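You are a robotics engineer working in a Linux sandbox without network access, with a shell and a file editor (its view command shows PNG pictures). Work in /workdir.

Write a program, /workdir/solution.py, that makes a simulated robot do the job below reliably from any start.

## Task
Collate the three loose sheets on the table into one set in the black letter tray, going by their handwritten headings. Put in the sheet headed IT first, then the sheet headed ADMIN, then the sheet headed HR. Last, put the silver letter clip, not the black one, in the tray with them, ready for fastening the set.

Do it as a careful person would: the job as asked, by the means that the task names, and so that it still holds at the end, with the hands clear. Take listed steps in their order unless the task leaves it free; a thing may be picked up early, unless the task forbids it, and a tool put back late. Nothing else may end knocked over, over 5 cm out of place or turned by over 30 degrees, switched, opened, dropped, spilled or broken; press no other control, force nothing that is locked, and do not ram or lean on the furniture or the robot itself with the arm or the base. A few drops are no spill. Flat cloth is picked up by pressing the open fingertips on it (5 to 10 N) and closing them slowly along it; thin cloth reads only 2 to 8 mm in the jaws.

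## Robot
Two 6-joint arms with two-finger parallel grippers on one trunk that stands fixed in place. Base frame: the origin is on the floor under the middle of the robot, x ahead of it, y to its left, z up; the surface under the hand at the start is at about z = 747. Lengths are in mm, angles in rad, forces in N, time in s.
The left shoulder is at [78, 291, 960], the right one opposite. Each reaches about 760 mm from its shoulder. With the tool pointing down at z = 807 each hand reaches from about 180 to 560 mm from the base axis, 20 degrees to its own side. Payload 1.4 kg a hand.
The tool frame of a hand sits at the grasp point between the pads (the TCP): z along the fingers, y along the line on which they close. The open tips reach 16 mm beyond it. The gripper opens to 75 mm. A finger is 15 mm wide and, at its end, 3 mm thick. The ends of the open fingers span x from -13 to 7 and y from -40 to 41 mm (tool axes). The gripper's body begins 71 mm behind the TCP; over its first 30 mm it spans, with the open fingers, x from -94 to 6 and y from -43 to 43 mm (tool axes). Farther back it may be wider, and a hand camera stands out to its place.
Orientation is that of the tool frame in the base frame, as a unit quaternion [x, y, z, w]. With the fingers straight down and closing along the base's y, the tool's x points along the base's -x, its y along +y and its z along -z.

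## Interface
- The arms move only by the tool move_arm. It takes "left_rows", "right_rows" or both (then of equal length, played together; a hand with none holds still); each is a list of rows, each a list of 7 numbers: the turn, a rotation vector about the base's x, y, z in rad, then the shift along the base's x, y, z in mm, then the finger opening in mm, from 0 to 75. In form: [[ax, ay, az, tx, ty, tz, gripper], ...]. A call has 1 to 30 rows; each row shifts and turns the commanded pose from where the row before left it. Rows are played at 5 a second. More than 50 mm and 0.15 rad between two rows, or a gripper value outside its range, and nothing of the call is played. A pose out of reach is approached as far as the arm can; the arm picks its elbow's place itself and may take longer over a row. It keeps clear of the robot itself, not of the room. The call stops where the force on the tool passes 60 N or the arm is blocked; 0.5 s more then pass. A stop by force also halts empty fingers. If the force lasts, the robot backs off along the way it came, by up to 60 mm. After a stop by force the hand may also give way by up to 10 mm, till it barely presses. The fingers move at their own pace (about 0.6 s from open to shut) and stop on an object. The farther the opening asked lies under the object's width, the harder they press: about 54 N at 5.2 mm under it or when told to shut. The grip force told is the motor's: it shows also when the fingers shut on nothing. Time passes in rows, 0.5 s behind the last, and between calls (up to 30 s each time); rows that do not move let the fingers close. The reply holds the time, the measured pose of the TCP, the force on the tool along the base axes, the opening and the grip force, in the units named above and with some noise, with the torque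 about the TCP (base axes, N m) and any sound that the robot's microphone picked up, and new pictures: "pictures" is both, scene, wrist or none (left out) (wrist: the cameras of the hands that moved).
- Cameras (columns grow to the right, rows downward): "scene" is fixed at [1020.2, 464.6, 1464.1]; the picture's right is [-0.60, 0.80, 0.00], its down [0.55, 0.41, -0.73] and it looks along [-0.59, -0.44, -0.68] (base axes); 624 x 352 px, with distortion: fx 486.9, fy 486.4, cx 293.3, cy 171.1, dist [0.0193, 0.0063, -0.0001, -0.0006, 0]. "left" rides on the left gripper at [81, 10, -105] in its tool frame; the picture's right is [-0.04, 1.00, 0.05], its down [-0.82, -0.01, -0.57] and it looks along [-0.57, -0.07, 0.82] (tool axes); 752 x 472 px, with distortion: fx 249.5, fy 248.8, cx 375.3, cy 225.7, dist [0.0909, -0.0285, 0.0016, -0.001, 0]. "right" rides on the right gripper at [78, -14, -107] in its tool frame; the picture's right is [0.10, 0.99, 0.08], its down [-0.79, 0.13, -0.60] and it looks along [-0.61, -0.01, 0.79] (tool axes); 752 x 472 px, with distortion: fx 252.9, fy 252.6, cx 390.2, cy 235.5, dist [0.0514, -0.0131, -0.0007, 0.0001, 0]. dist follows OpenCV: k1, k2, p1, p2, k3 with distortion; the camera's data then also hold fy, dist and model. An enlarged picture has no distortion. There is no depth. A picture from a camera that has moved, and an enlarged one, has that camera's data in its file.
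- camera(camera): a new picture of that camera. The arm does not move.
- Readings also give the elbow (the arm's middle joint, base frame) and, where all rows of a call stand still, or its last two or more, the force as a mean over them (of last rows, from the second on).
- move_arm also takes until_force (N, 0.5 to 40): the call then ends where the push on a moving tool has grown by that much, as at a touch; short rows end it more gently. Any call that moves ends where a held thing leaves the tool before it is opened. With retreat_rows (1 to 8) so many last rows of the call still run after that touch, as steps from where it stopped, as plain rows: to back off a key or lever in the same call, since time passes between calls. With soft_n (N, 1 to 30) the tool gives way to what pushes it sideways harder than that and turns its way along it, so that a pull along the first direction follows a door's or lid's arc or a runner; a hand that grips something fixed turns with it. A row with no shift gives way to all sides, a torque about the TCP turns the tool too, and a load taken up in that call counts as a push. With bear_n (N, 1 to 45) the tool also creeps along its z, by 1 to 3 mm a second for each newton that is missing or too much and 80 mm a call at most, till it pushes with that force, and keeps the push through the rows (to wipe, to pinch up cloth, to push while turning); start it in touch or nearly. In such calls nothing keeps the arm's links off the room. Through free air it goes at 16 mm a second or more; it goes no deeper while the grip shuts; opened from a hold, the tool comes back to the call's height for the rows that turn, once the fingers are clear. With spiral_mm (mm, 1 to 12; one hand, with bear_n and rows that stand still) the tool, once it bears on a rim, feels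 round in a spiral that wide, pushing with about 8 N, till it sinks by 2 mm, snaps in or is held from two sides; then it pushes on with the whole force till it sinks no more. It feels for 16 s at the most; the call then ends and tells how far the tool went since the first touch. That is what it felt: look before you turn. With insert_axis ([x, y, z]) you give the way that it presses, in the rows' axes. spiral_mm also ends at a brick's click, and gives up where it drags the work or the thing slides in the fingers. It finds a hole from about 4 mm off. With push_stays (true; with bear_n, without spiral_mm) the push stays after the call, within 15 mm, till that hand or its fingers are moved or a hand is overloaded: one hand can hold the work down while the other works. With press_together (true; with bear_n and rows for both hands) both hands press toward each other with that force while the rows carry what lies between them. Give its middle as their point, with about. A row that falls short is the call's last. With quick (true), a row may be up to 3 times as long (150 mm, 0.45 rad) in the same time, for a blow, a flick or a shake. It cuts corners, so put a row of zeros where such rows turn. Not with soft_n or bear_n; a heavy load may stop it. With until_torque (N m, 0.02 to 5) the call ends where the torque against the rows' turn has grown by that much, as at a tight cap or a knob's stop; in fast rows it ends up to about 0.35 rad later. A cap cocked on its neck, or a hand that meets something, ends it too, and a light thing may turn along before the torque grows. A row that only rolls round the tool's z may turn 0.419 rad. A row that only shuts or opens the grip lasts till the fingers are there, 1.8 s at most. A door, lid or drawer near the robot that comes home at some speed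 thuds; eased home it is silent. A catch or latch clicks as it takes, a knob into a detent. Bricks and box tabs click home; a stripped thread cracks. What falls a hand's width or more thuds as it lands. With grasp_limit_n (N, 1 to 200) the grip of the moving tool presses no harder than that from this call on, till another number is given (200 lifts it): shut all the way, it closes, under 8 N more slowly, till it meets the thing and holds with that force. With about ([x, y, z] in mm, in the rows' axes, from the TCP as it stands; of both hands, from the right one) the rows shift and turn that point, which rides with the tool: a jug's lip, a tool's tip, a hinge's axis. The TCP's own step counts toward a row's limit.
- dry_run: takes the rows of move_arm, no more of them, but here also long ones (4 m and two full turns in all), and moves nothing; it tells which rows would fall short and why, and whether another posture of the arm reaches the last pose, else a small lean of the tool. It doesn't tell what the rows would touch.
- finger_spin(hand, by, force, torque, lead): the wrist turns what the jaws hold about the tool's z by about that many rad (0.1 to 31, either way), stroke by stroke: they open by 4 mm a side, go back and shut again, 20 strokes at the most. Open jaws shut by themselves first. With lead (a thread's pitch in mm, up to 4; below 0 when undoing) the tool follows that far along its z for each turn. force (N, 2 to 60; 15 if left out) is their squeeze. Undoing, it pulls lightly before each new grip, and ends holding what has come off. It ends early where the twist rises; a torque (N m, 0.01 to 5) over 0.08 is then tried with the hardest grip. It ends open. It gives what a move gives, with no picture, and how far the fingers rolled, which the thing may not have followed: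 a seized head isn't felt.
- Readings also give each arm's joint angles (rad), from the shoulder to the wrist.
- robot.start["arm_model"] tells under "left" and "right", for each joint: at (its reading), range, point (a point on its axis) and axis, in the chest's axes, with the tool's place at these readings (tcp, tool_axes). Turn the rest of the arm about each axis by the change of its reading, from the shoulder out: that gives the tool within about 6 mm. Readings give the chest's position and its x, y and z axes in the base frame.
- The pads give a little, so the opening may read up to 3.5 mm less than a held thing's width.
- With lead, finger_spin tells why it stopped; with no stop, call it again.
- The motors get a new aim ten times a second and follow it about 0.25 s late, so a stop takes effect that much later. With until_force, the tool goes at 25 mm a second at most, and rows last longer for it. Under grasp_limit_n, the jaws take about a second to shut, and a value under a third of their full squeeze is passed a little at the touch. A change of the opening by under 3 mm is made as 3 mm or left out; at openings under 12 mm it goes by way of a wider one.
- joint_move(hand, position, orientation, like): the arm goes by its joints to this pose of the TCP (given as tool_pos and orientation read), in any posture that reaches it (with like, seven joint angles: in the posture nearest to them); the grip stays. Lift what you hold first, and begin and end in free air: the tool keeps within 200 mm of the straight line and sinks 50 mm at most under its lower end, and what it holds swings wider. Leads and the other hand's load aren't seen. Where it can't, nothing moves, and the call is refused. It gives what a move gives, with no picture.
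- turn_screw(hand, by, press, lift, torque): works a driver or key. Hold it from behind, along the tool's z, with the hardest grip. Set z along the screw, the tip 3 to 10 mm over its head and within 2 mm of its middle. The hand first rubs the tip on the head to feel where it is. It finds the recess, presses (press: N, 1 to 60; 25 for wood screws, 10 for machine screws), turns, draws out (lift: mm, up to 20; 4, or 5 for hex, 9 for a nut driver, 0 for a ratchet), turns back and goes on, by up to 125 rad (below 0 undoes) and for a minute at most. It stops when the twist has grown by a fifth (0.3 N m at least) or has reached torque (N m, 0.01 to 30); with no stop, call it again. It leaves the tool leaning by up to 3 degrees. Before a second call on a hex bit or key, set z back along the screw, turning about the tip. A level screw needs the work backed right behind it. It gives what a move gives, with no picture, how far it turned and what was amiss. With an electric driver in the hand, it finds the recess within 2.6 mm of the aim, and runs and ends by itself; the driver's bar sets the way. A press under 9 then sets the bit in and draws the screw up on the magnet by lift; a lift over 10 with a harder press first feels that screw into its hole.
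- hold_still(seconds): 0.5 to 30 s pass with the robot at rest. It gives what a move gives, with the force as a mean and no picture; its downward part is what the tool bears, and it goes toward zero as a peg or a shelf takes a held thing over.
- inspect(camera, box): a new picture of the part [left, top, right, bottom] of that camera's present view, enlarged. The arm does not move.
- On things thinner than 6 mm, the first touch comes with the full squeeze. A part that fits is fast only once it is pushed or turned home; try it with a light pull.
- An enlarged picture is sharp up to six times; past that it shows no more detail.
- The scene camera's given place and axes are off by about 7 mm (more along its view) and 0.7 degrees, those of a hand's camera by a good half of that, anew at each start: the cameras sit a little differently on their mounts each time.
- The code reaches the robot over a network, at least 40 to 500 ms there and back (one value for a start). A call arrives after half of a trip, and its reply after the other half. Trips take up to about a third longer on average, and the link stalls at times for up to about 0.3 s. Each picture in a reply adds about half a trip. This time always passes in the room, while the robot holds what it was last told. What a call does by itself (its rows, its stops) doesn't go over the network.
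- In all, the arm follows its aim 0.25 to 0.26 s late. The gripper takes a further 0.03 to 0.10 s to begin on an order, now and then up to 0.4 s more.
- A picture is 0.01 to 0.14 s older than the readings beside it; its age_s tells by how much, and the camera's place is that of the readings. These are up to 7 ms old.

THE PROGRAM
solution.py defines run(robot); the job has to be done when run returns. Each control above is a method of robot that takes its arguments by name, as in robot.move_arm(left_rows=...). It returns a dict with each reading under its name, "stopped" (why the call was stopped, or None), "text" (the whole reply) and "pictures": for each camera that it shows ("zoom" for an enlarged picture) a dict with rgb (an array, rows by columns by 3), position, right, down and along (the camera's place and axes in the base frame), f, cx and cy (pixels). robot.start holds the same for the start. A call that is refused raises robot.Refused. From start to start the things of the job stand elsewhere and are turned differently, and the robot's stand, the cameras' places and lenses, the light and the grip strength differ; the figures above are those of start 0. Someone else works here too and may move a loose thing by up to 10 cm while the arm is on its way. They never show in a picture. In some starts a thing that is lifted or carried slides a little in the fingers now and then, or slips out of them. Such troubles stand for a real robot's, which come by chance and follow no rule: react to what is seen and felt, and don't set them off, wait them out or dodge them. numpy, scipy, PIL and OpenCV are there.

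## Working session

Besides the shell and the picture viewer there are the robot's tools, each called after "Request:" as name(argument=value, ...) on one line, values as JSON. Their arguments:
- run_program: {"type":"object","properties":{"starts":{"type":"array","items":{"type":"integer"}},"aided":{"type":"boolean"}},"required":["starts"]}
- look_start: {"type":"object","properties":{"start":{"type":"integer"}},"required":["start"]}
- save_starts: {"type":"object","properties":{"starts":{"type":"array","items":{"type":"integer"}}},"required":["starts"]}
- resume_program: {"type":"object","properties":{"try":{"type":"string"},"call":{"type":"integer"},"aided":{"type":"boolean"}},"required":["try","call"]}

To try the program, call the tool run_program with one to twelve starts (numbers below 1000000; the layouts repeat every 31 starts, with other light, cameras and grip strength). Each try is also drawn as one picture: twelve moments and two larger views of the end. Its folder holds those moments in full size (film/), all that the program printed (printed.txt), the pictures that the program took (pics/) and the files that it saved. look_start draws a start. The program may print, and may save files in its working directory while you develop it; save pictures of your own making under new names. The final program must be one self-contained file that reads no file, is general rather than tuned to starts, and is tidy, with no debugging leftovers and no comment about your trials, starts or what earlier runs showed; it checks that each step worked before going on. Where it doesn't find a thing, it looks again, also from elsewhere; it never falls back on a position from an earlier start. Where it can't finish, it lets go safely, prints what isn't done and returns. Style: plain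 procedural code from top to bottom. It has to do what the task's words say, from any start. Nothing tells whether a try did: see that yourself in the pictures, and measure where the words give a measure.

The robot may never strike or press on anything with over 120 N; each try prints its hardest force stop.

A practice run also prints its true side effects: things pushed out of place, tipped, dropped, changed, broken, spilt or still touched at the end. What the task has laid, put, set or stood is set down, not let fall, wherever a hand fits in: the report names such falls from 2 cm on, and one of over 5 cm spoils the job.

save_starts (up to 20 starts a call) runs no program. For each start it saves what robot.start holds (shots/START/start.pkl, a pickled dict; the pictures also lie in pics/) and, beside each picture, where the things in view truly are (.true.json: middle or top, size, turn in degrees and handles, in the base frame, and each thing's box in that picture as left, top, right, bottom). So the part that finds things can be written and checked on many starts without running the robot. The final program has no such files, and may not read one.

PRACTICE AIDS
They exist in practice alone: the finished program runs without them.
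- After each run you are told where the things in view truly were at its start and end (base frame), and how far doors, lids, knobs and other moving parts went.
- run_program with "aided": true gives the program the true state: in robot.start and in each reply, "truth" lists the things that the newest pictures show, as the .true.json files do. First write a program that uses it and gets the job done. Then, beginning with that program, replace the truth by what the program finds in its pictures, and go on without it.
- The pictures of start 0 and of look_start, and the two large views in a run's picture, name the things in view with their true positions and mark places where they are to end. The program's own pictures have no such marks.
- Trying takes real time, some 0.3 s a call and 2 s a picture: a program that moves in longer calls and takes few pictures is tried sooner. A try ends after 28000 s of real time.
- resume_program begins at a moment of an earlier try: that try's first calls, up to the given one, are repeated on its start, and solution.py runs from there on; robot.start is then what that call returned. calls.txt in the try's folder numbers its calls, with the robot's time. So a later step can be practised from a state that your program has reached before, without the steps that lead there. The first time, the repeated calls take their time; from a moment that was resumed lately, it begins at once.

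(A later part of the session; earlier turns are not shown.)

View /workdir/v/a.png

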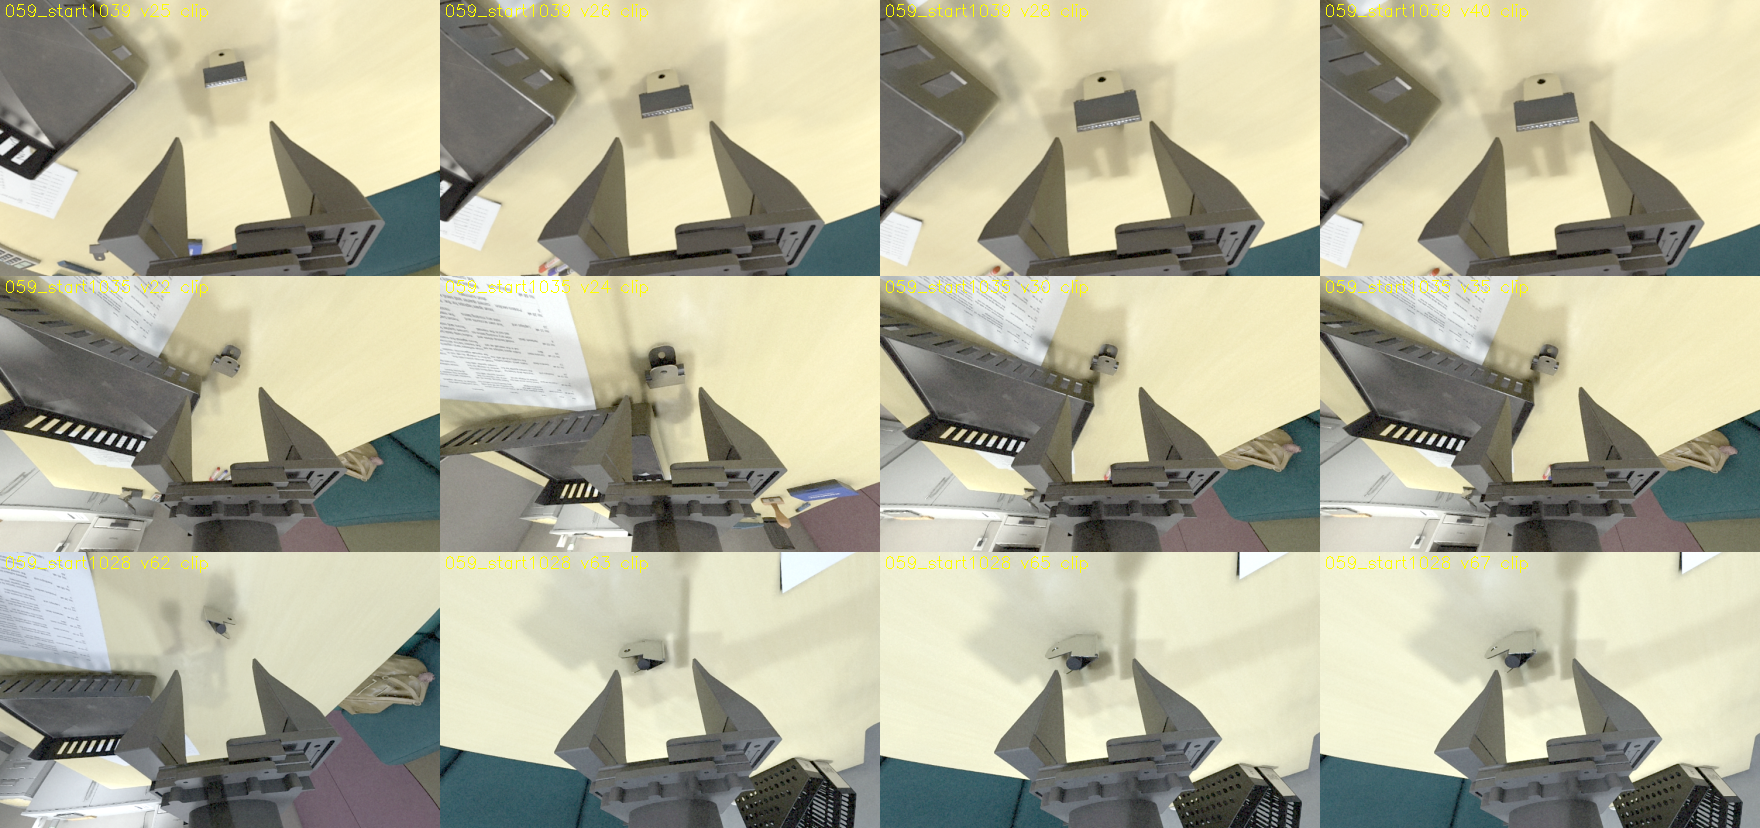

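```bash
cd /workdir && ls && wc -l src/* && cat build.sh && cat src/p1* src/p2*
```

```text
bak
build.sh
dev
pics
runs
shots
solution.py
src
start0
v
  220 src/p1_vision.py
  201 src/p2_find.py
  217 src/p3_arm.py
  133 src/p4_job.py
  228 src/p5_sheets.py
  206 src/p6_clip.py
 1205 total
#!/bin/sh
cd /workdir; cat src/p*.py > solution.py
[ "$1" = final ] || cat dev/trace.py >> solution.py
python -m pyflakes solution.py 2>/dev/null; python -c "import ast;ast.parse(open('solution.py').read())"
"""Collates three sheets in the letter tray by their headings and adds the silver clip."""
import itertools
from contextlib import suppress

import cv2
import numpy as np
from scipy.ndimage import map_coordinates
from scipy.optimize import least_squares
from scipy.spatial.transform import Rotation

HEADINGS = ("IT", "ADMIN", "HR")
UP = np.array([0.0, 0.0, 1.0])
SHEET = np.array([148.5, 105.0])        # half length and half width of A4
TRAY = np.array([158.5, 118.0, 57.0])   # half length, half width and height at scale 1
TABLE_HEIGHT = 750.0                    # roughly; the survey measures it
RANDOM = np.random.default_rng(0)


# ---------------------------------------------------------------- geometry
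# A thing is a dict with its kind and its pose [x, y, z, yaw, scale]. Its own x runs
# along its length, away from the table's front edge, and its own y to the left.

def axes(yaw):
    """The level unit vectors ahead and to the left at this yaw."""
    return np.array([np.cos(yaw), np.sin(yaw), 0.0]), np.array([-np.sin(yaw), np.cos(yaw), 0.0])


def wrap(angle, period=2 * np.pi):
    return (angle + period / 2) % period - period / 2


def to_base(pose, points):
    return np.asarray(points, float) @ np.array([*axes(pose[3]), UP]) + pose[:3]


def to_own(pose, points):
    return (np.asarray(points, float) - pose[:3]) @ np.array([*axes(pose[3]), UP]).T


def sample_edges(edges, spacing):
    """Points along edges (start, end, normal of one face, normal of the other face)."""
    rows = []
    for start, end, one, other in np.array(edges, float):
        length = np.linalg.norm(end - start)
        count = max(1, round(length / spacing))
        outward = (one + other) / np.linalg.norm(one + other)
        for i in range(count):
            rows.append([start + (end - start) * (i + 0.5) / count, outward, (end - start) / length, one, other])
    return np.array(rows)


def edges_of(kind):
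    x, y, z = np.eye(3)
    if kind in CLIP_STANCES:
        return clip_edges(kind)
    if kind == "table":
        return [(-700 * y, 200 * y, z - 0.01 * x, -z - 0.01 * x)]
    a, b = (SHEET if kind == "sheet" else TRAY[:2])[:, None] * np.array([x, y])
    sides = [(a - b, a + b, x), (b - a, b + a, y), (-b - a, -b + a, -y), (-a - b, -a + b, -x)]
    if kind == "sheet":
        return [(p, q, 0.01 * out + z, 0.01 * out - z) for p, q, out in sides]
    top, lip, post, foot = TRAY[2] * z, 3 * x + 11 * z, 32 * y, 0.965
    edges = [(p + top, q + top, out, z) for p, q, out in sides[:3]]
    edges += [(p * foot, q * foot, out, -z) for p, q, out in sides]
    return edges + [(-a - b + post + lip, -a + b - post + lip, -x, z)]


def outline(kind, poses, eye, spacing):
    """For each pose: edge points, outward and lengthwise directions, and which are on the silhouette."""
    model = sample_edges(edges_of(kind), spacing)
    turns = Rotation.from_rotvec(poses[:, 3:4] * UP).as_matrix()
    points, outward, along, one, other = (model[:, i] @ turns.transpose(0, 2, 1) for i in range(5))
    points = points * poses[:, None, 4:] + poses[:, None, :3]
    sight = eye - points
    return points, outward, along, (sight * one).sum(-1) * (sight * other).sum(-1) < 0


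# ---------------------------------------------------------------- pictures
# A view is a picture with its camera and with the hand's error: the turn about the TCP
# and the shift that lead from the pose that was read to the true one.

def ramp(value, zero, one):
    return np.clip((value - zero) / (one - zero), 0, 1)


def make_view(picture, tcp, error):
    """Sorts the pixels into table top, paper and dark, against the table's own colour."""
    logs = np.log(cv2.GaussianBlur(picture["rgb"].astype(np.float32), (0, 0), 1.2) + 4)
    light = logs[..., :2].mean(-1)
    blue = logs[..., 2] - light
    wood = light > np.percentile(light, 97) - 0.6
    wood &= blue < np.percentile(blue[wood], 5) + 0.14
    light, blue = light - np.median(light[wood]), blue - np.median(blue[wood])
    dark = ramp(light, -0.85, -1.25)
    table = ramp(blue, 0.17, 0.09) * (1 - dark)
    paper = ramp(blue, 0.21, 0.31) * (1 - dark)
    return dict(picture=picture, tcp=np.array(tcp), error=np.array(error, float), light=light, blue=blue,
                dark=dark, bright=1 - dark, dim=ramp(light, -0.15, -0.3) * (1 - dark), table=table, paper=paper)


def camera_of(view):
    """The camera's true place, and its axes as rows."""
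    picture, turn = view["picture"], Rotation.from_rotvec(view["error"][:3])
    eye = turn.apply(picture["position"] - view["tcp"]) + view["tcp"] + view["error"][3:]
    return eye, turn.apply([picture["right"], picture["down"], picture["along"]])


def project(view, points):
    picture = view["picture"]
    eye, frame = camera_of(view)
    local = (points - eye) @ frame.T
    depth = np.maximum(local[..., 2], 1e-2)
    x, y = local[..., 0] / depth, local[..., 1] / depth
    k1, k2, p1, p2, k3 = picture.get("dist", np.zeros(5))
    r2 = np.minimum(x * x + y * y, 4.0)
    radial = 1 + r2 * (k1 + r2 * (k2 + r2 * k3)) + np.clip(2 * (p2 * x + p1 * y), -0.1, 0.1)
    return np.stack([picture["f"] * (x * radial + p2 * r2) + picture["cx"],
                     picture.get("fy", picture["f"]) * (y * radial + p1 * r2) + picture["cy"]], -1)


def sample(image, pixels, order=1):
    return map_coordinates(image, [pixels[..., 1], pixels[..., 0]], order=order)


def edge_votes(view, kind, inner, outer):
    """How much each pair of pixels looks like the inside and the outside of a thing of this kind."""
    def at(name, pixels):
        return sample(view[name], pixels, 0)

    inside, outside = at("light", inner), at("light", outer)
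    if kind == "tray":      # its glossy walls mirror the table, so they are only somewhat darker
        black = ramp(inside, -0.3, -0.55)
        return black * ramp(outside - inside, 0.2, 0.45) * at("bright", outer) - 0.5 * (1 - black) * at("table", inner)
    drop = ramp(inside - outside, 0.15, 0.35)       # as from the table to the floor
    if kind == "table":
        return at("table", inner) * at("bright", outer) * np.maximum(drop, 1 - at("table", outer))
    return at("paper", inner) * np.maximum(at("table", outer), drop * at("dim", outer)) - 0.5 * at("table", inner)


def agreement(view, kind, poses, gap, turns=None):
    """How much of the outline the picture shows at each pose, also with the camera turned further."""
    points, outward, _, seen = outline(kind, poses, camera_of(view)[0], 30)
    inner, outer = points - gap * outward, points + gap * outward
    if turns is not None:
        pivot, turns = view["tcp"] + view["error"][3:], Rotation.from_rotvec(turns).as_matrix()
        inner, outer = (inner - pivot) @ turns + pivot, (outer - pivot) @ turns + pivot
    votes = edge_votes(view, kind, project(view, inner), project(view, outer))
    return (votes * seen).sum(-1) / np.maximum(seen.sum(-1), 1)


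def anneal(score, middle, reach, count=4000):
    """The values within reach of the middle that score best, by a random search from coarse to fine."""
    reach = np.array(reach, float)
    tries = middle + reach * RANDOM.uniform(-1, 1, (count, len(reach)))
    tries[:40] = middle
    step = reach * 1.5 / count ** (1 / np.count_nonzero(reach))
    for gap in (24, 18, 13, 10, 7, 5, 5):
        best = tries[np.argsort(-score(tries, gap) - score(tries, gap / 2))[:40]]
        tries = np.vstack([best, np.repeat(best, 20, 0) + step * RANDOM.normal(size=(800, len(reach)))])
        step = step * 0.7
    return best[0]


def falling_image(view, thing):
    """An image whose values fall from the thing's inside to its outside."""
    if thing["kind"] == "sheet":
        return view["blue"] + 0.3 * view["light"]
    if thing["kind"] == "tray":
        return -np.exp(view["light"])
    face_shows = to_own(thing["pose"], camera_of(view)[0])[0] < -60
    return np.exp(view["light"]) if face_shows else -view["blue"]


def match_edges(view, thing, width):
    """Finds the picture's edges within this many pixels of the thing's outline."""
    points, outward, along, seen = (v[0] for v in outline(thing["kind"], thing["pose"][None], camera_of(view)[0], 8))
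    pixels = project(view, points)
    normal = (project(view, points + along) - pixels)[:, ::-1] * [1, -1]
    normal /= np.linalg.norm(normal, axis=1, keepdims=True) + 1e-9
    normal *= np.sign(((project(view, points + outward) - pixels) * normal).sum(1, keepdims=True))
    steps = np.arange(-width, width + 0.1, 0.25)
    line, across = pixels[:, None] + normal[:, None] * steps[:, None], normal[:, None]
    image = falling_image(view, thing)
    gate = edge_votes(view, thing["kind"], line - 3.5 * across, line + 3.5 * across) > 0.4
    strength = (sample(image, line - across) - sample(image, line + across)) * gate * (1 - 0.2 * (steps / width) ** 2)
    peak = strength.argmax(1)
    normal[outward[:, 2] < -0.5] *= 0.3       # the tray's foot blurs into its shadow, so it counts less
    found = np.flatnonzero(seen & (strength.max(1) > 0.03) & (abs(steps[peak]) < width))
    return found, line[found, peak[found]], normal[found]


def refine(sightings, free, widths=(12, 7, 4)):
    """Fits outlines to the pictures' edges.

    sightings: (view, things) pairs; all things are kept at the first one's height.
    free: (array, expected values, spread) for each array to adjust in place; spread 0 holds a value.
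    """
    spread = np.concatenate([s for _, _, s in free])
    middle = np.concatenate([m for _, m, _ in free])
    values = np.concatenate([a for a, _, _ in free])
    loose = spread > 0

    def misfit(x, pairs):
        values[loose] = middle[loose] + x * spread[loose]
        for (array, _, _), part in zip(free, np.split(values, np.cumsum([len(a) for a, _, _ in free]))):
            array[:] = part
        errors = [x]
        for view, thing, (found, pixels, normal) in pairs:
            thing["pose"][2] = pairs[0][1]["pose"][2]
            points = to_base(thing["pose"], models[thing["kind"]][found] * thing["pose"][4])
            off = ((project(view, points) - pixels) * normal).sum(1)
            errors.append(0.5 * np.sign(off) * np.sqrt(np.log1p(off * off)))
        return np.concatenate(errors)

    models = {kind: sample_edges(edges_of(kind), 8)[:, 0] for kind in ("table", "tray", "sheet")}
    x = (values - middle)[loose] / spread[loose]
    for width in widths:
        pairs = [(view, thing, match_edges(view, thing, width)) for view, things in sightings for thing in things]
        x = least_squares(misfit, x, args=(pairs,), max_nfev=30).x
        misfit(x, pairs)


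# ---------------------------------------------------------------- finding things

LOOSE = np.array([40, 40, 0, 0.3, 0])               # spread of a thing that may have moved
HAND_ERROR = np.array([0.06] * 3 + [7.0] * 3)       # spread of a hand's error
SCENE_ERROR = np.array([0.012] * 3 + [8.0] * 3)     # and of the scene camera's


def shown(views, thing):
    """The share of the thing's outline that the best of the views shows."""
    return max(agreement(view, thing["kind"], thing["pose"][None], 6)[0] for view in views)


def bare(view, thing):
    """The share of the thing's outline inside which the view shows the bare table."""
    points, outward, _, seen = outline(thing["kind"], thing["pose"][None], camera_of(view)[0], 15)
    return sample(view["table"] * (1 - view["dim"]), project(view, points - 5 * outward)[seen]).mean()


def search(views, kind, middle, reach, count=4000):
    def score(poses, gap):
        return sum(agreement(view, kind, poses, gap) for view in views)
    return dict(kind=kind, pose=anneal(score, np.array(middle, float), reach, count))


def loosened(things):
    return [(thing["pose"], thing["pose"].copy(), LOOSE) for thing in things]


def aim_view(view, things):
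    """Turns the view's camera until the things lie where the picture shows them."""
    def score(turns, gap):      # narrow gaps tell the tray's rim from the slots under it
        return sum(agreement(view, thing["kind"], thing["pose"][None], max(gap / 2, 4), turns) for thing in things)
    view["error"][:3] += anneal(score, np.zeros(3), [0.2] * 3)


def region(view, corners):
    """The mask of the pixels that the hull of these corners covers."""
    steps = np.linspace(0, 1, 12)[:, None, None, None]
    pixels = project(view, (corners[:, None] * steps + corners * (1 - steps)).reshape(-1, 3))
    mask = np.zeros(view["light"].shape, np.uint8)
    cv2.fillConvexPoly(mask, cv2.convexHull(np.int32(np.clip(pixels, -3000, 3000))), 1)
    return mask > 0


def corners_of(pose, half, heights=(0,)):
    return to_base(pose, [(i * half[0], j * half[1], z) for i in (-1, 1) for j in (-1, 1) for z in heights])


def region_of(view, thing):
    size = TRAY * thing["pose"][4] + 4 if thing["kind"] == "tray" else np.r_[SHEET + 6, 0]
    return region(view, corners_of(thing["pose"], size, (0, size[2])))


def without(view, things):
    """The view with no paper where these things are."""
    paper = view["paper"]
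    for thing in things:
        paper = paper * ~region_of(view, thing)
    return dict(view, paper=paper)


def find_sheets(views, world, side):
    """The sheets on the table to this side of the tray, also those that lie partly under others."""
    table, sign = world["table"]["pose"], 1 if side == "left" else -1
    middle = to_base(table, [300, to_own(table, world["tray"]["pose"][:3])[1] + sign * 330, 0])
    sheets = []
    for _ in HEADINGS:
        rest = [without(view, [world["tray"], *sheets]) for view in views]
        sheet = search(rest, "sheet", [*middle, table[3], 1], [280, 210, 0, np.pi / 2, 0], 12000)
        if shown(rest, sheet) < 0.2:
            break
        refine([(view, [sheet]) for view in views], loosened([sheet]))
        sheet["pose"][3] = table[3] + wrap(sheet["pose"][3] - table[3], np.pi)
        sheets.append(sheet)
    return sheets


def flatten(view, image, pose, half, step, height=0):
    """The image as seen from straight above a pose: rows run toward its near end, columns to its right."""
    x, y = np.meshgrid(np.arange(half[0], -half[0], -step), np.arange(half[1], -half[1], -step), indexing="ij")
    pixels = project(view, to_base(pose, np.stack([x, y, 0 * x + height], -1))).astype(np.float32)
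    return cv2.remap(image, pixels, None, cv2.INTER_LINEAR)


# ---------------------------------------------------------------- headings

LEGIBLE = {word: 0.83 - 0.026 * len(word) for word in HEADINGS}     # short words match by chance more easily
STROKES = {     # block capitals, one unit high
    "A": [[(0, 0), (0.35, 1), (0.7, 0)], [(0.12, 0.35), (0.58, 0.35)]],
    "D": [[(0, 0), (0, 1), (0.35, 0.92), (0.6, 0.65), (0.6, 0.35), (0.35, 0.08), (0, 0)]],
    "H": [[(0, 0), (0, 1)], [(0.55, 0), (0.55, 1)], [(0, 0.5), (0.55, 0.5)]],
    "I": [[(0.07, 0), (0.07, 1)]],
    "M": [[(0, 0), (0.05, 1), (0.36, 0.4), (0.68, 1), (0.72, 0)]],
    "N": [[(0.08, 0), (0.08, 1), (0.66, 0), (0.66, 1)]],
    "R": [[(0, 0), (0, 1), (0.4, 1), (0.58, 0.85), (0.5, 0.62), (0, 0.48), (0.6, 0)]],
    "T": [[(0.05, 1), (1.05, 1)], [(0.55, 1), (0.55, 0)]],
}


def write_word(word, height, stretch, slant, rise):
    """The word in one of many hands, at a pixel a millimetre, with the blank paper that sets it off from print."""
    strokes, left = [], 0
    for letter in word:
        strokes += [np.array(stroke) + [left, 0] for stroke in STROKES[letter]]
        left = np.vstack(strokes)[:, 0].max() + 0.2
    strokes = [stroke @ [[stretch, -rise * stretch], [slant, -1]] * height for stroke in strokes]
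    low, high = np.vstack(strokes).min(0) - (16, 9), np.vstack(strokes).max(0) + (16, 9)
    image = np.zeros(np.int32(high - low)[::-1], np.uint8)
    cv2.polylines(image, [np.int32((stroke - low) * 16) for stroke in strokes], False, 255, 1, cv2.LINE_AA, 4)
    return cv2.GaussianBlur(image.astype(np.float32), (0, 0), 1.5)


def ink_of(view, pose):
    """How much darker than the paper round it each square millimetre of the sheet is."""
    page = flatten(view, view["picture"]["rgb"][..., 1:].mean(-1).astype(np.float32), pose, SHEET - 2, 0.5)
    page = cv2.resize(page, None, fx=0.5, fy=0.5, interpolation=cv2.INTER_AREA) + 1
    blank = cv2.medianBlur(np.uint8(np.clip(page, 1, 255)), 15).astype(np.float32)
    lit = cv2.erode(np.uint8(blank > 0.45 * np.percentile(blank, 80)), np.ones((7, 7)))
    return np.float32(ramp(1 - page / blank, 0.03, 0.2) * lit)


def heading_scores(view, pose):
    """How well each heading matches the writing at either end of the sheet, either way up."""
    ink = cv2.GaussianBlur(np.pad(ink_of(view, pose), [(12, 12), (20, 20)]), (0, 0), 1.5)
    ink += RANDOM.normal(0, 0.02, ink.shape).astype(np.float32)     # blank paper matches nothing
    ends = [ink[:68], ink[-68:], ink[:68][::-1, ::-1].copy(), ink[-68:][::-1, ::-1].copy()]
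    hands = list(itertools.product((17, 19, 21.5, 24), (0.8, 0.88, 0.95, 1.02, 1.12), (0, 0.25), (-0.12, 0, 0.12)))
    return {word: max(cv2.matchTemplate(end, written, cv2.TM_CCOEFF_NORMED).max()
                      for written in (write_word(word, *hand) for hand in hands) for end in ends)
            for word in HEADINGS}


# ---------------------------------------------------------------- the clip
# Its own x runs from the jaws to the handles. Polished metal takes on any colour, so its edges are matched.

CLIP_STANCES = {    # how its shape is placed, how strong its edges are, and how much of it may look like the ground
    "lying clip": dict(pitch=0.0, shift=(0, 0, 0), contrast=0.3, faint=0.88),
    "standing clip": dict(pitch=1.6, shift=(-15, 0, 23), contrast=0.17, faint=0.3),     # on its handles, as after a fall
}


def clip_edges(kind):
    jaw = [(-24, -25, 2), (-24, 25, 2), (-8, 25, 17), (-8, -25, 17), (-24, -25, 2)]
    barrel_ends = [[(-8, 24 * side, 12), (6, 24 * side, 10), (6, 17 * side, 10)] for side in (1, -1)]
    handle = [(-8, 17, 17), (12, 17, 25), (19, 12, 28), (22, 4, 29)]
    handle += [(x, -y, z) for x, y, z in reversed(handle)]
    stance = CLIP_STANCES[kind]
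    lines = [Rotation.from_euler("y", stance["pitch"]).apply(line) + stance["shift"] for line in (jaw, *barrel_ends, handle)]
    return [(start, end, np.cross(end - start, UP), np.zeros(3)) for line in lines for start, end in zip(line, line[1:])]


def clip_agreement(view, kind, poses, gap):
    points, across, along, _ = outline(kind, poses, camera_of(view)[0], 4)
    votes = 0
    for direction, weight in ((across, 1.0), (along, -0.5)):
        one, other = project(view, points - gap * direction), project(view, points + gap * direction)
        step = np.hypot(sample(view["light"], one) - sample(view["light"], other),
                        sample(view["blue"], one) - sample(view["blue"], other))
        votes = votes + weight * np.tanh(step / CLIP_STANCES[kind]["contrast"])
    return votes.mean(-1)


def fit_clip(view, kind, middle, reach):
    pose = anneal(lambda poses, gap: clip_agreement(view, kind, poses, 1.5 + gap / 8), np.array(middle, float), reach, 6000)
    face = flatten(view, np.exp(view["light"]), pose, (20, 16), 1, 17)
    return dict(kind=kind, pose=pose, fit=clip_agreement(view, kind, pose[None], 2)[0], shine=np.percentile(face, 90))


def ground_of(view, world, kind):
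    """The mask of the table, the sheets and the tray, without a clip of this kind on them."""
    tray, ground = world["tray"]["pose"], view["table"]
    if kind == "standing clip":     # it mirrors the table, and shows only as a dim spot
        ground = ground * (cv2.morphologyEx(view["light"], cv2.MORPH_BLACKHAT, np.ones((61, 61))) < 0.3)
    ground = np.maximum(ground, region_of(view, world["tray"]))
    size = TRAY * tray[4]
    inside = region(view, corners_of(tray, SHEET - 8, (6,))) & region(view, corners_of(tray, size - 12, (size[2],)))
    if view["paper"][inside].sum() > inside.sum() / 2:
        ground[inside] = (view["paper"] * (view["light"] > np.median(view["light"][inside]) - 0.4))[inside]
    for sheet in world["sheets"]["left"] + world["sheets"]["right"]:
        ground = np.maximum(ground, region_of(view, sheet) * (1 - view["dark"]))
    return np.float32(ground)


def ground_at(view, world, clip):
    """The share of the clip that looks like the ground."""
    return flatten(view, ground_of(view, world, clip["kind"]), clip["pose"], (20, 20), 2, 10).mean()


def find_clips(view, world, kind, middle, half):
    """The clip-sized things round a place, on the table or on paper, each with how well the clip's shape fits."""
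    area = np.array([*middle[:2], world["table"]["pose"][2], 0, 1])
    blobs = np.uint8(flatten(view, ground_of(view, world, kind), area, (half, half), 2, 10) < 0.5)
    _, _, boxes, middles = cv2.connectedComponentsWithStats(cv2.morphologyEx(blobs, cv2.MORPH_OPEN, np.ones((4, 4))))
    clips = []
    for (_, _, width, height, size), (column, row) in zip(boxes[1:], middles[1:]):
        if 500 < 4 * size < 5000 and 2 * max(width, height) < 100:
            place = to_base(area, [half - 2 * row, half - 2 * column, 0])
            clips.append(fit_clip(view, kind, [*place, 0, 1], [15, 15, 0, np.pi, 0]))
    return clips
```

```bash
cd /workdir && cat src/p5* src/p6*
```

```text
# ---------------------------------------------------------------- the sheets
# A flat sheet cannot be pinched from above without a crease, so it is taken by its faces: on the right
# at the table's edge, and on the left, where the robot's beam bars the edge, at a corner that curls up.

OVERHANG = 56       # of a sheet beyond the table's edge, for the grip there


def from_left(yaw, tilt):
    return attitude(yaw - np.pi / 2, tilt, -np.pi / 2)


def from_front(yaw, tilt):
    return attitude(yaw, tilt, np.pi / 2)


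def scoop(hand, world, sheet):
    """Slides the lower finger along the table and under the sheet's far left corner, grips it and returns it."""
    def beside(height):
        point = to_base(sheet["pose"], [SHEET[0] - 10, SHEET[1] + 25, height])
        return tip_at(point, from_left(sheet["pose"][3], 1.05), 30)

    take_posture(hand, "scoop")
    move(hand, beside(150), beside(85), opening=30)
    sight(hand, world, sheet)
    move(hand, beside(50))
    settle(hand, beside(14))
    touch_down(hand, 4)
    ahead, left = axes(sheet["pose"][3])
    nudge(hand, -(to_own(sheet["pose"], place_of(hand))[1] - to_own(sheet["pose"], beside(0)[0])[1] + 46) * left, pace=5)
    nudge(hand, -40 * ahead - 10 * left + 8 * UP, pace=5)
    grip(hand, "sheet")
    return sheet


def overhang_of(world, pose):
    return -to_own(world["table"]["pose"], to_base(pose, [-SHEET[0], 0, 0]))[0]


def far_left_corner(world, sheet):
    """In the tray's axes."""
    return to_own(world["tray"]["pose"], to_base(sheet["pose"], [*SHEET, 0]))


def caught(world, sheet):
    """Whether the sheet's corner is wedged against the tray's wall."""
    return all(abs(far_left_corner(world, sheet)[:2]) < TRAY[:2] * world["tray"]["pose"][4] + [0, 4])


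def stroke(hand, world, sheet):
    """Draws the sheet toward the table's edge with a fingertip, and returns it as it lies then.

    A free sheet is turned square on the way. A caught one is drawn by its left margin and straight
    along the tray, since its corner slides along the wall only under a pull that runs nearly that way.
    """
    table, tray, pose = world["table"]["pose"], world["tray"]["pose"], sheet["pose"]
    ahead, left = axes(table[3])

    def over(height):
        """Near the end, where no other sheet lies under it, until that end gets to the table's edge."""
        overhang = overhang_of(world, pose)
        inset = 34 if overhang < -50 else max(overhang, OVERHANG) + 38
        if caught(world, sheet):
            points = [to_base(pose, [inset + 30 * (overhang >= -50) - SHEET[0], SHEET[1] - 22, height])]
        else:
            points = [to_base(pose, [inset - SHEET[0], offset, height]) for offset in range(0, 70, 5)]
        point = next((point for point in points if bearing(hand, point)[0] < 680), points[-1])
        return point, from_front(bearing(hand, point)[1] + 0.45, max(tilt_for(hand, point) + 0.05, 0.55))

    take_posture(hand, "stroke")
    move(hand, tip_at(*over(150)), tip_at(*over(100)), opening=0)
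    sight(hand, world, sheet)
    settle(hand, tip_at(*over(16)), within=4)
    touch_down(hand, 16)
    point = over(0)[0]
    if caught(world, sheet):
        nudge(hand, 10 * left, pace=4)      # this eases the corner off the wall's inside
        way, turn = (overhang_of(world, pose) - OVERHANG) * ahead, 0
    else:
        lane = to_own(table, tray[:3])[1] - TRAY[1] * tray[4] - 45 - SHEET[1]
        goal = np.r_[to_base(table, [SHEET[0] - OVERHANG, lane, 0]), table[3]]
        way, turn = to_base(goal, to_own(pose, point)) - point, wrap(table[3] - pose[3])
    way += max(0, 28 - to_own(table, point + way)[0]) * ahead
    end = hand["tcp"] + way
    nudge(hand, way, yaw=turn)
    nudge(hand, (end - hand["tcp"]) @ ahead * ahead)
    press(hand, -16)
    nudge(hand, 20 * UP, pace=5)
    look_over(hand, world, 0)
    if not world["sheets"]["right"]:
        raise Setback("the sheet is lost from sight")
    return min(world["sheets"]["right"], key=lambda found: np.linalg.norm(found["pose"][:3] - pose[:3] - way))


def take_at_edge(hand, world, sheet):
    """Draws the sheet part way over the table's edge, grips it there, and returns it as it lies then."""
    def before(inset, height):
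        return to_base(sheet["pose"], [inset - SHEET[0], 0, height]), from_front(sheet["pose"][3], 1.15)

    for strokes in itertools.count():
        if -12 < overhang_of(world, sheet["pose"]) - OVERHANG < 25:
            break
        if strokes == 7:
            raise Setback("the sheet does not come to the table's edge")
        sheet = stroke(hand, world, sheet)
    take_posture(hand, "edge")
    move(hand, before(-53, 160), before(-53, 120), opening=70)
    sight(hand, world, sheet)
    move(hand, before(-38, 70))
    settle(hand, before(-28, -6))       # low enough for an end that droops
    depth = min(overhang_of(world, sheet["pose"]) - 25, 42)
    move(hand, before(depth - 8, -6), before(depth, 9), pace=10)
    open_to(hand, 30)       # the lower finger lifts the end
    settle(hand, before(min(depth, 24), 9), pace=10)
    grip(hand, "sheet")
    return sheet


def way_up(side, world, sheet, held):
    """The aims that peel a sheet off the table. On the right, its far left corner rises along the tray's wall."""
    if side == "left":
        return [(to_base(sheet["pose"], [held[0] + ahead, held[1], height]), from_left(sheet["pose"][3], 1.05))
                for ahead, height in ((25, 145), (45, 285))]
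    tray, corner = world["tray"]["pose"], far_left_corner(world, sheet)
    skew = wrap(sheet["pose"][3] - tray[3])
    aims = [(to_base(sheet["pose"], [held[0] + 28, held[1], 110]), from_front(tray[3] + skew, 1.15))]
    for back, height, share in ((170, 185, 0.7), (80, 255, 0.0), (80, 380, 0.0)):
        hanging = np.r_[to_base(tray, corner), tray[3] + share * skew]
        aims.append((to_base(hanging, [-back, held[1] - SHEET[1] + 10, height]), from_front(hanging[3], 1.2)))
    return aims


def way_in(side, tray, held):
    """The aims that drape a sheet into the tray. held: the grip's x and y on the sheet."""
    x, y = held
    if side == "left":      # the right edge goes down first
        lean, steps = from_left, [(x, 200, 370, 1.1), (30, -30, 370, 1.1), (30, -30, 280, 1.1), (50, 0, 200, 1.0),
                                  (x - 15, y - 35, 130, 0.9), (x, y, TRAY[2] * tray[4] + 10, 0.75)]
    else:                   # the far end goes down first
        lean, steps = from_front, [(-60, -120, 380, 1.25), (30, y, 370, 1.25), (30, y, 290, 1.25), (-15, y, 235, 1.25),
                                   (-68, y, 170, 1.25), (-115, y, 100, 1.15), (x - 6, y, 50, 1.05), (x + 16, y, 40, 1.0)]
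    return [(to_base(tray, step[:3]), lean(tray[3] + 0.055 * (side == "left"), step[3])) for step in steps]


def rehearse(hand, world):
    """Learns the hand's error in the posture in which it will lay the sheet down."""
    tray = world["tray"]["pose"]
    take_posture(hand, "tray")
    if hand["side"] == "left":
        move(hand, (to_base(tray, [70, 110, 200]), from_left(tray[3], 0.9)), opening=0)
    else:
        move(hand, (to_base(tray, [-190, 0, 170]), from_front(tray[3], 1.0)), opening=0)
    sight(hand, world)


def displaced(tray, place):
    return abs(corners_of(tray, TRAY) - corners_of(place, TRAY)).max() > 35


def put_tray_back(hand, world):
    """If a sheet has taken the tray along, slides it back to its place by its left wall."""
    def at_wall(pose, height):
        return to_base(pose, np.multiply([0, TRAY[1] - 2, TRAY[2]], pose[4]) + height * UP), attitude(pose[3], 0.2)

    tray, place = world["tray"]["pose"], world["tray_place"]
    if not displaced(tray, place):
        return
    take_posture(hand, "wall")
    move(hand, at_wall(tray, 130), opening=55)
    sight(hand, world)
    move(hand, at_wall(tray, 45))
    settle(hand, at_wall(tray, -14))
    grip(hand, "tray")
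    settle(hand, at_wall(place, -14), pace=8, within=4)
    tray[:] = place
    open_to(hand, 40)
    stand_aside(hand)
    refine([(watch(hand["robot"], world), [world["tray"]])], loosened([world["tray"]]))


def shows_filed(view, world):
    """Whether paper covers the middle of the tray's floor, and none hangs out of the tray."""
    tray, _, *sheets = landmarks(world)
    size = TRAY * tray["pose"][4]
    covered = flatten(view, np.float32(view["paper"]), tray["pose"], SHEET / 2, 4, 5).mean()
    spilt = without(view, [tray, *sheets])["paper"][region(view, corners_of(tray["pose"], size + 50, (0, size[2])))]
    return covered > 0.5 and spilt.sum() < 0.08 * region_of(view, tray).sum()


def check_filed(hand, world):
    """An arm may hide the tray, so the hand tries each of its lookouts."""
    for number in ROUNDS[hand["side"]]:
        go_to_lookout(hand, number)
        views = sight(hand, world)
        world["sheets"] = {side: find_sheets(views, world, side) for side in SHOULDER}
        if any(shows_filed(view, world) for view in views):
            return
    raise Setback("the sheet does not lie in the tray")


def file_sheet(hands, world, heading):
    put_tray_back(hands["left"], world)
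    tray, left_at = world["tray"]["pose"], world["tray"]["pose"].copy()
    hand, sheet = find_headed(hands, world, heading)
    side = hand["side"]
    stand_aside(hands["right" if side == "left" else "left"])
    if side == "left":
        clear_corner(hand, world, sheet)
    rehearse(hand, world)
    if displaced(tray, left_at):        # by someone else
        world["tray_place"] = tray.copy()
    sheet = (scoop if side == "left" else take_at_edge)(hand, world, sheet)
    held = to_own(sheet["pose"], place_of(hand))[:2]
    move(hand, *way_up(side, world, sheet, held), pace=15)
    check_grip(hand, "sheet")
    world["sheets"][side] = [other for other in world["sheets"][side] if other is not sheet]
    watch(hand["robot"], world)
    if side == "right":
        put_tray_back(hands["left"], world)
    take_posture(hand, "tray")
    *way, last = way_in(side, tray, held)
    move(hand, *way, pace=15)
    settle(hand, last, pace=10)
    check_grip(hand, "sheet")
    nudge(hand, 6 * UP, pace=2, opening=20)
    nudge(hand, attitude_of(hand).apply([0, 0, -50]), pace=8)
    check_filed(hand, world)


# ---------------------------------------------------------------- the clip

CLIP_FIT = 0.4      # the least fit of a clip's shape in a hand's view
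SILVER = 0.27       # the least shine of polished metal, against the table's brightness


def find_clip(hand, world):
    """The silver clip. The scene camera shows where to look; without it, the clip has to stand out from the ground."""
    for kind, number in itertools.product(CLIP_STANCES, ROUNDS[hand["side"]]):
        go_to_lookout(hand, number)
        scene, view = sight(hand, world)
        sought = world, kind, SHOULDER[hand["side"]] + [400, 0], 370
        things = [thing for thing in find_clips(scene, *sought) if thing["fit"] > 0.25]
        things += [thing for thing in find_clips(view, *sought)
                   if thing["fit"] > CLIP_FIT + ground_at(view, world, thing) / 3]
        clips = [fit_clip(view, kind, thing["pose"], [25, 25, 0, np.pi, 0])
                 for thing in things if bearing(hand, thing["pose"])[0] < REACH]
        clips = [clip for clip in clips if clip["fit"] > CLIP_FIT and clip["shine"] > SILVER
                 and ground_at(view, world, clip) < CLIP_STANCES[kind]["faint"]]
        if clips:
            return max(clips, key=lambda clip: clip["fit"] + 0.3 * clip["shine"])
    raise Setback("the silver clip is not to be seen")


def clip_near(hand, world, clip):
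    """The clip as the hand over it sees it. There it may mirror the black gripper, so only its shape counts."""
    def offset(found):
        return np.linalg.norm(found["pose"][:2] - clip["pose"][:2])

    view, kind = look(hand), clip["kind"]
    clips = [fit_clip(view, kind, clip["pose"], [20, 20, 0, 0.3, 0]), *find_clips(view, world, kind, clip["pose"], 150)]
    found = max(clips, key=lambda found: found["fit"] - offset(found) / 1000)
    if found["fit"] < CLIP_FIT + ground_at(view, world, found) / 5 or offset(found) > 45:
        raise Setback("the clip is no longer where it was seen")
    return found


def clip_grasp(hand, clip):
    """The tool's yaw and tilt for a grip on the ends of the clip's barrel.

    The tool leans only along the clip, so that both fingertips get down to what it lies on.
    """
    outward = bearing(hand, clip["pose"])[1]
    yaw = outward + wrap(clip["pose"][3] - outward, np.pi)
    beyond = clip["pose"][:3] + 27 * axes(outward)[0] + 25 * UP
    return yaw, next((tilt for tilt in np.arange(0, 0.4, 0.05) if in_reach(hand, (beyond, attitude(yaw, tilt)))), 0.4)


def depth_in_tray(world, clip):
    """How far inside the tray's walls the clip lies."""
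    tray = world["tray"]["pose"]
    return min((TRAY * tray[4] - abs(to_own(tray, clip["pose"][:3])))[:2])


def awkward(hand, world, clip):
    """Whether the camera of a tool that leans far, or the open fingers, could meet the tray."""
    return clip_grasp(hand, clip)[1] > 0.37 or abs(depth_in_tray(world, clip)) < 48


def draw_clip_nearer(hand, world, clip):
    """Slides the clip to the free space left of the tray, with a fingertip on its back."""
    def over(height):
        """With the gripper's body on the side away from the tray."""
        back = to_base(clip["pose"], [-5, 0, height])
        yaw = bearing(hand, back)[1]
        return tip_at(back + 8 * axes(yaw)[0], attitude(yaw - 0.3, max(tilt_for(hand, back) + 0.05, 0.4), -np.pi / 2))

    move(hand, over(170), over(120), opening=0)
    clip = clip_near(hand, world, clip)
    move(hand, over(60))
    clip = clip_near(hand, world, clip)
    move(hand, over(60))
    settle(hand, over(36), within=4)
    touch_down(hand, 14)
    tray = world["tray"]["pose"]
    x, y, _ = to_own(tray, clip["pose"][:3])
    past_corner = x + y > (TRAY[0] + TRAY[1]) * tray[4] + 60
    way = to_base(tray, [60 if past_corner else x, 300, 0]) - clip["pose"][:3]
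    nudge(hand, way * min(1, max(90, bearing(hand, clip["pose"])[0] - 440) / np.linalg.norm(way)))
    press(hand, -14)
    nudge(hand, 30 * UP, pace=5)
    stand_aside(hand)
    watch(hand["robot"], world)
    put_tray_back(hand, world)


def take_clip(hand, world, clip):
    """Grips the clip from above. The wrist has play, so the hand looks again until it stands right over the clip."""
    def above(height, turn):
        return to_base(clip["pose"], [-7, 0, height]) - turn.apply([-3, 0, 14]), turn

    for _ in range(3):
        if awkward(hand, world, clip):
            draw_clip_nearer(hand, world, clip)
            clip = find_clip(hand, world)
    for heights in ((170, 125), (75,)):
        turn = attitude(*clip_grasp(hand, clip))
        move(hand, *(above(height, turn) for height in heights), opening=75)
        clip = clip_near(hand, world, clip)
    for _ in range(4):
        settle(hand, above(40, attitude_of(hand)))
        clip = clip_near(hand, world, clip)
        if np.linalg.norm((above(40, attitude_of(hand))[0] - place_of(hand))[:2]) < 5:
            break
    settle(hand, above(12, attitude_of(hand)))
    touch_down(hand, -3)
    grip(hand, "clip")


def set_clip_down(hand, point):
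    """Carries the clip over this point of a surface, sets it down by touch and lets go."""
    _, closing, fingers = attitude_of(hand).as_matrix().T
    swing = bearing(hand, point)[1] - bearing(hand, place_of(hand))[1]
    turn = attitude(np.arctan2(-closing[0], closing[1]) + swing, max(np.linalg.norm(fingers[:2]) - 0.2, 0))
    move(hand, (np.r_[point[:2], place_of(hand)[2]], turn), pace=20)
    check_grip(hand, "clip")
    settle(hand, (point + 36 * UP, turn), within=5)
    touch_down(hand, 0)
    open_to(hand, hand["width"] + 16)
    nudge(hand, attitude_of(hand).apply([0, 0, -50]))


def clear_corner(hand, world, sheet):
    """Moves the clip aside if it lies where the hand has to come down beside the sheet's corner."""
    def in_the_way(point, margin):
        x, y = to_own(sheet["pose"], point)[:2] - SHEET
        return x < 95 + margin and y < 150 + margin and (y > -65 - margin or x < 30 + margin)

    clip = find_clip(hand, world)
    if in_the_way(clip["pose"][:3], 0):
        spots = [clip["pose"][:3] + [x, y, 0] for x in range(-200, 201, 20) for y in range(-200, 201, 20)]
        spots = [spot for spot in spots if not in_the_way(spot, 30) and spot[0] > 300
                 and to_own(world["tray"]["pose"], spot)[1] > 240]
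        spot = min(spots, key=lambda spot: np.linalg.norm(spot - clip["pose"][:3]) + 500 * tilt_for(hand, spot))
        take_clip(hand, world, clip)
        nudge(hand, 30 * UP)
        set_clip_down(hand, spot)
        rise(hand, spot[2] + 180)


def add_clip(hands, world):
    hand, tray = hands["left"], world["tray"]["pose"]
    stand_aside(hands["right"])
    clip = find_clip(hand, world)
    if depth_in_tray(world, clip) > 0 and awkward(hand, world, clip):
        print("The clip has fallen into the tray where the fingers cannot take it again.")
        return
    take_clip(hand, world, clip)
    rise(hand, tray[2] + TRAY[2] * tray[4] + 65)
    watch(hand["robot"], world)
    set_clip_down(hand, to_base(tray, [-40, 20, 6]))
    if depth_in_tray(world, find_clip(hand, world)) < 0:
        raise Setback("the clip does not lie in the tray")
    put_tray_back(hand, world)


# ---------------------------------------------------------------- the job

def let_go(hand, world):
    """Lowers and releases what the hand holds, backs it out along its fingers and takes it aside."""
    refusals = (Setback, hand["robot"].Refused)
    low = world["tray"]["pose"][2] + TRAY[2] * world["tray"]["pose"][4] + 35
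    if hand["opening"] == 0 and hand["width"] >= LEAST_WIDTH["sheet"]:
        with suppress(*refusals):
            nudge(hand, min(0, low - place_of(hand)[2]) * UP)
            if hand["width"] > 10:
                touch_down(hand, 0)
        with suppress(*refusals):
            open_to(hand, hand["width"] + 25)
    with suppress(*refusals):
        if place_of(hand)[2] < low + 20:
            nudge(hand, attitude_of(hand).apply([0, 0, -60]))
    with suppress(*refusals):
        stand_aside(hand)


def attempt(hands, world, step, *arguments):
    """Whether the step works within a few tries."""
    for _ in range(6):
        try:
            step(hands, world, *arguments)
            return True
        except (Setback, hands["left"]["robot"].Refused) as setback:
            print("Setback:", setback)
            for hand in hands.values():
                let_go(hand, world)
    return False


def run(robot):
    hands = {side: new_hand(robot, side) for side in ("left", "right")}
    try:
        world = survey(robot, hands)
    except (Setback, robot.Refused) as setback:
        print(f"Nothing is done: {setback}.")
        return
    steps = [(f"the sheet headed {heading}", file_sheet, heading) for heading in HEADINGS]
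    steps.append(("the silver clip", add_clip))
    while steps and attempt(hands, world, *steps[0][1:]):
        print(f"In the tray: {steps.pop(0)[0]}.")
    for hand in hands.values():
        let_go(hand, world)
    if steps:
        print(f"Not done, not in the tray: {', '.join(step[0] for step in steps)}.")
```

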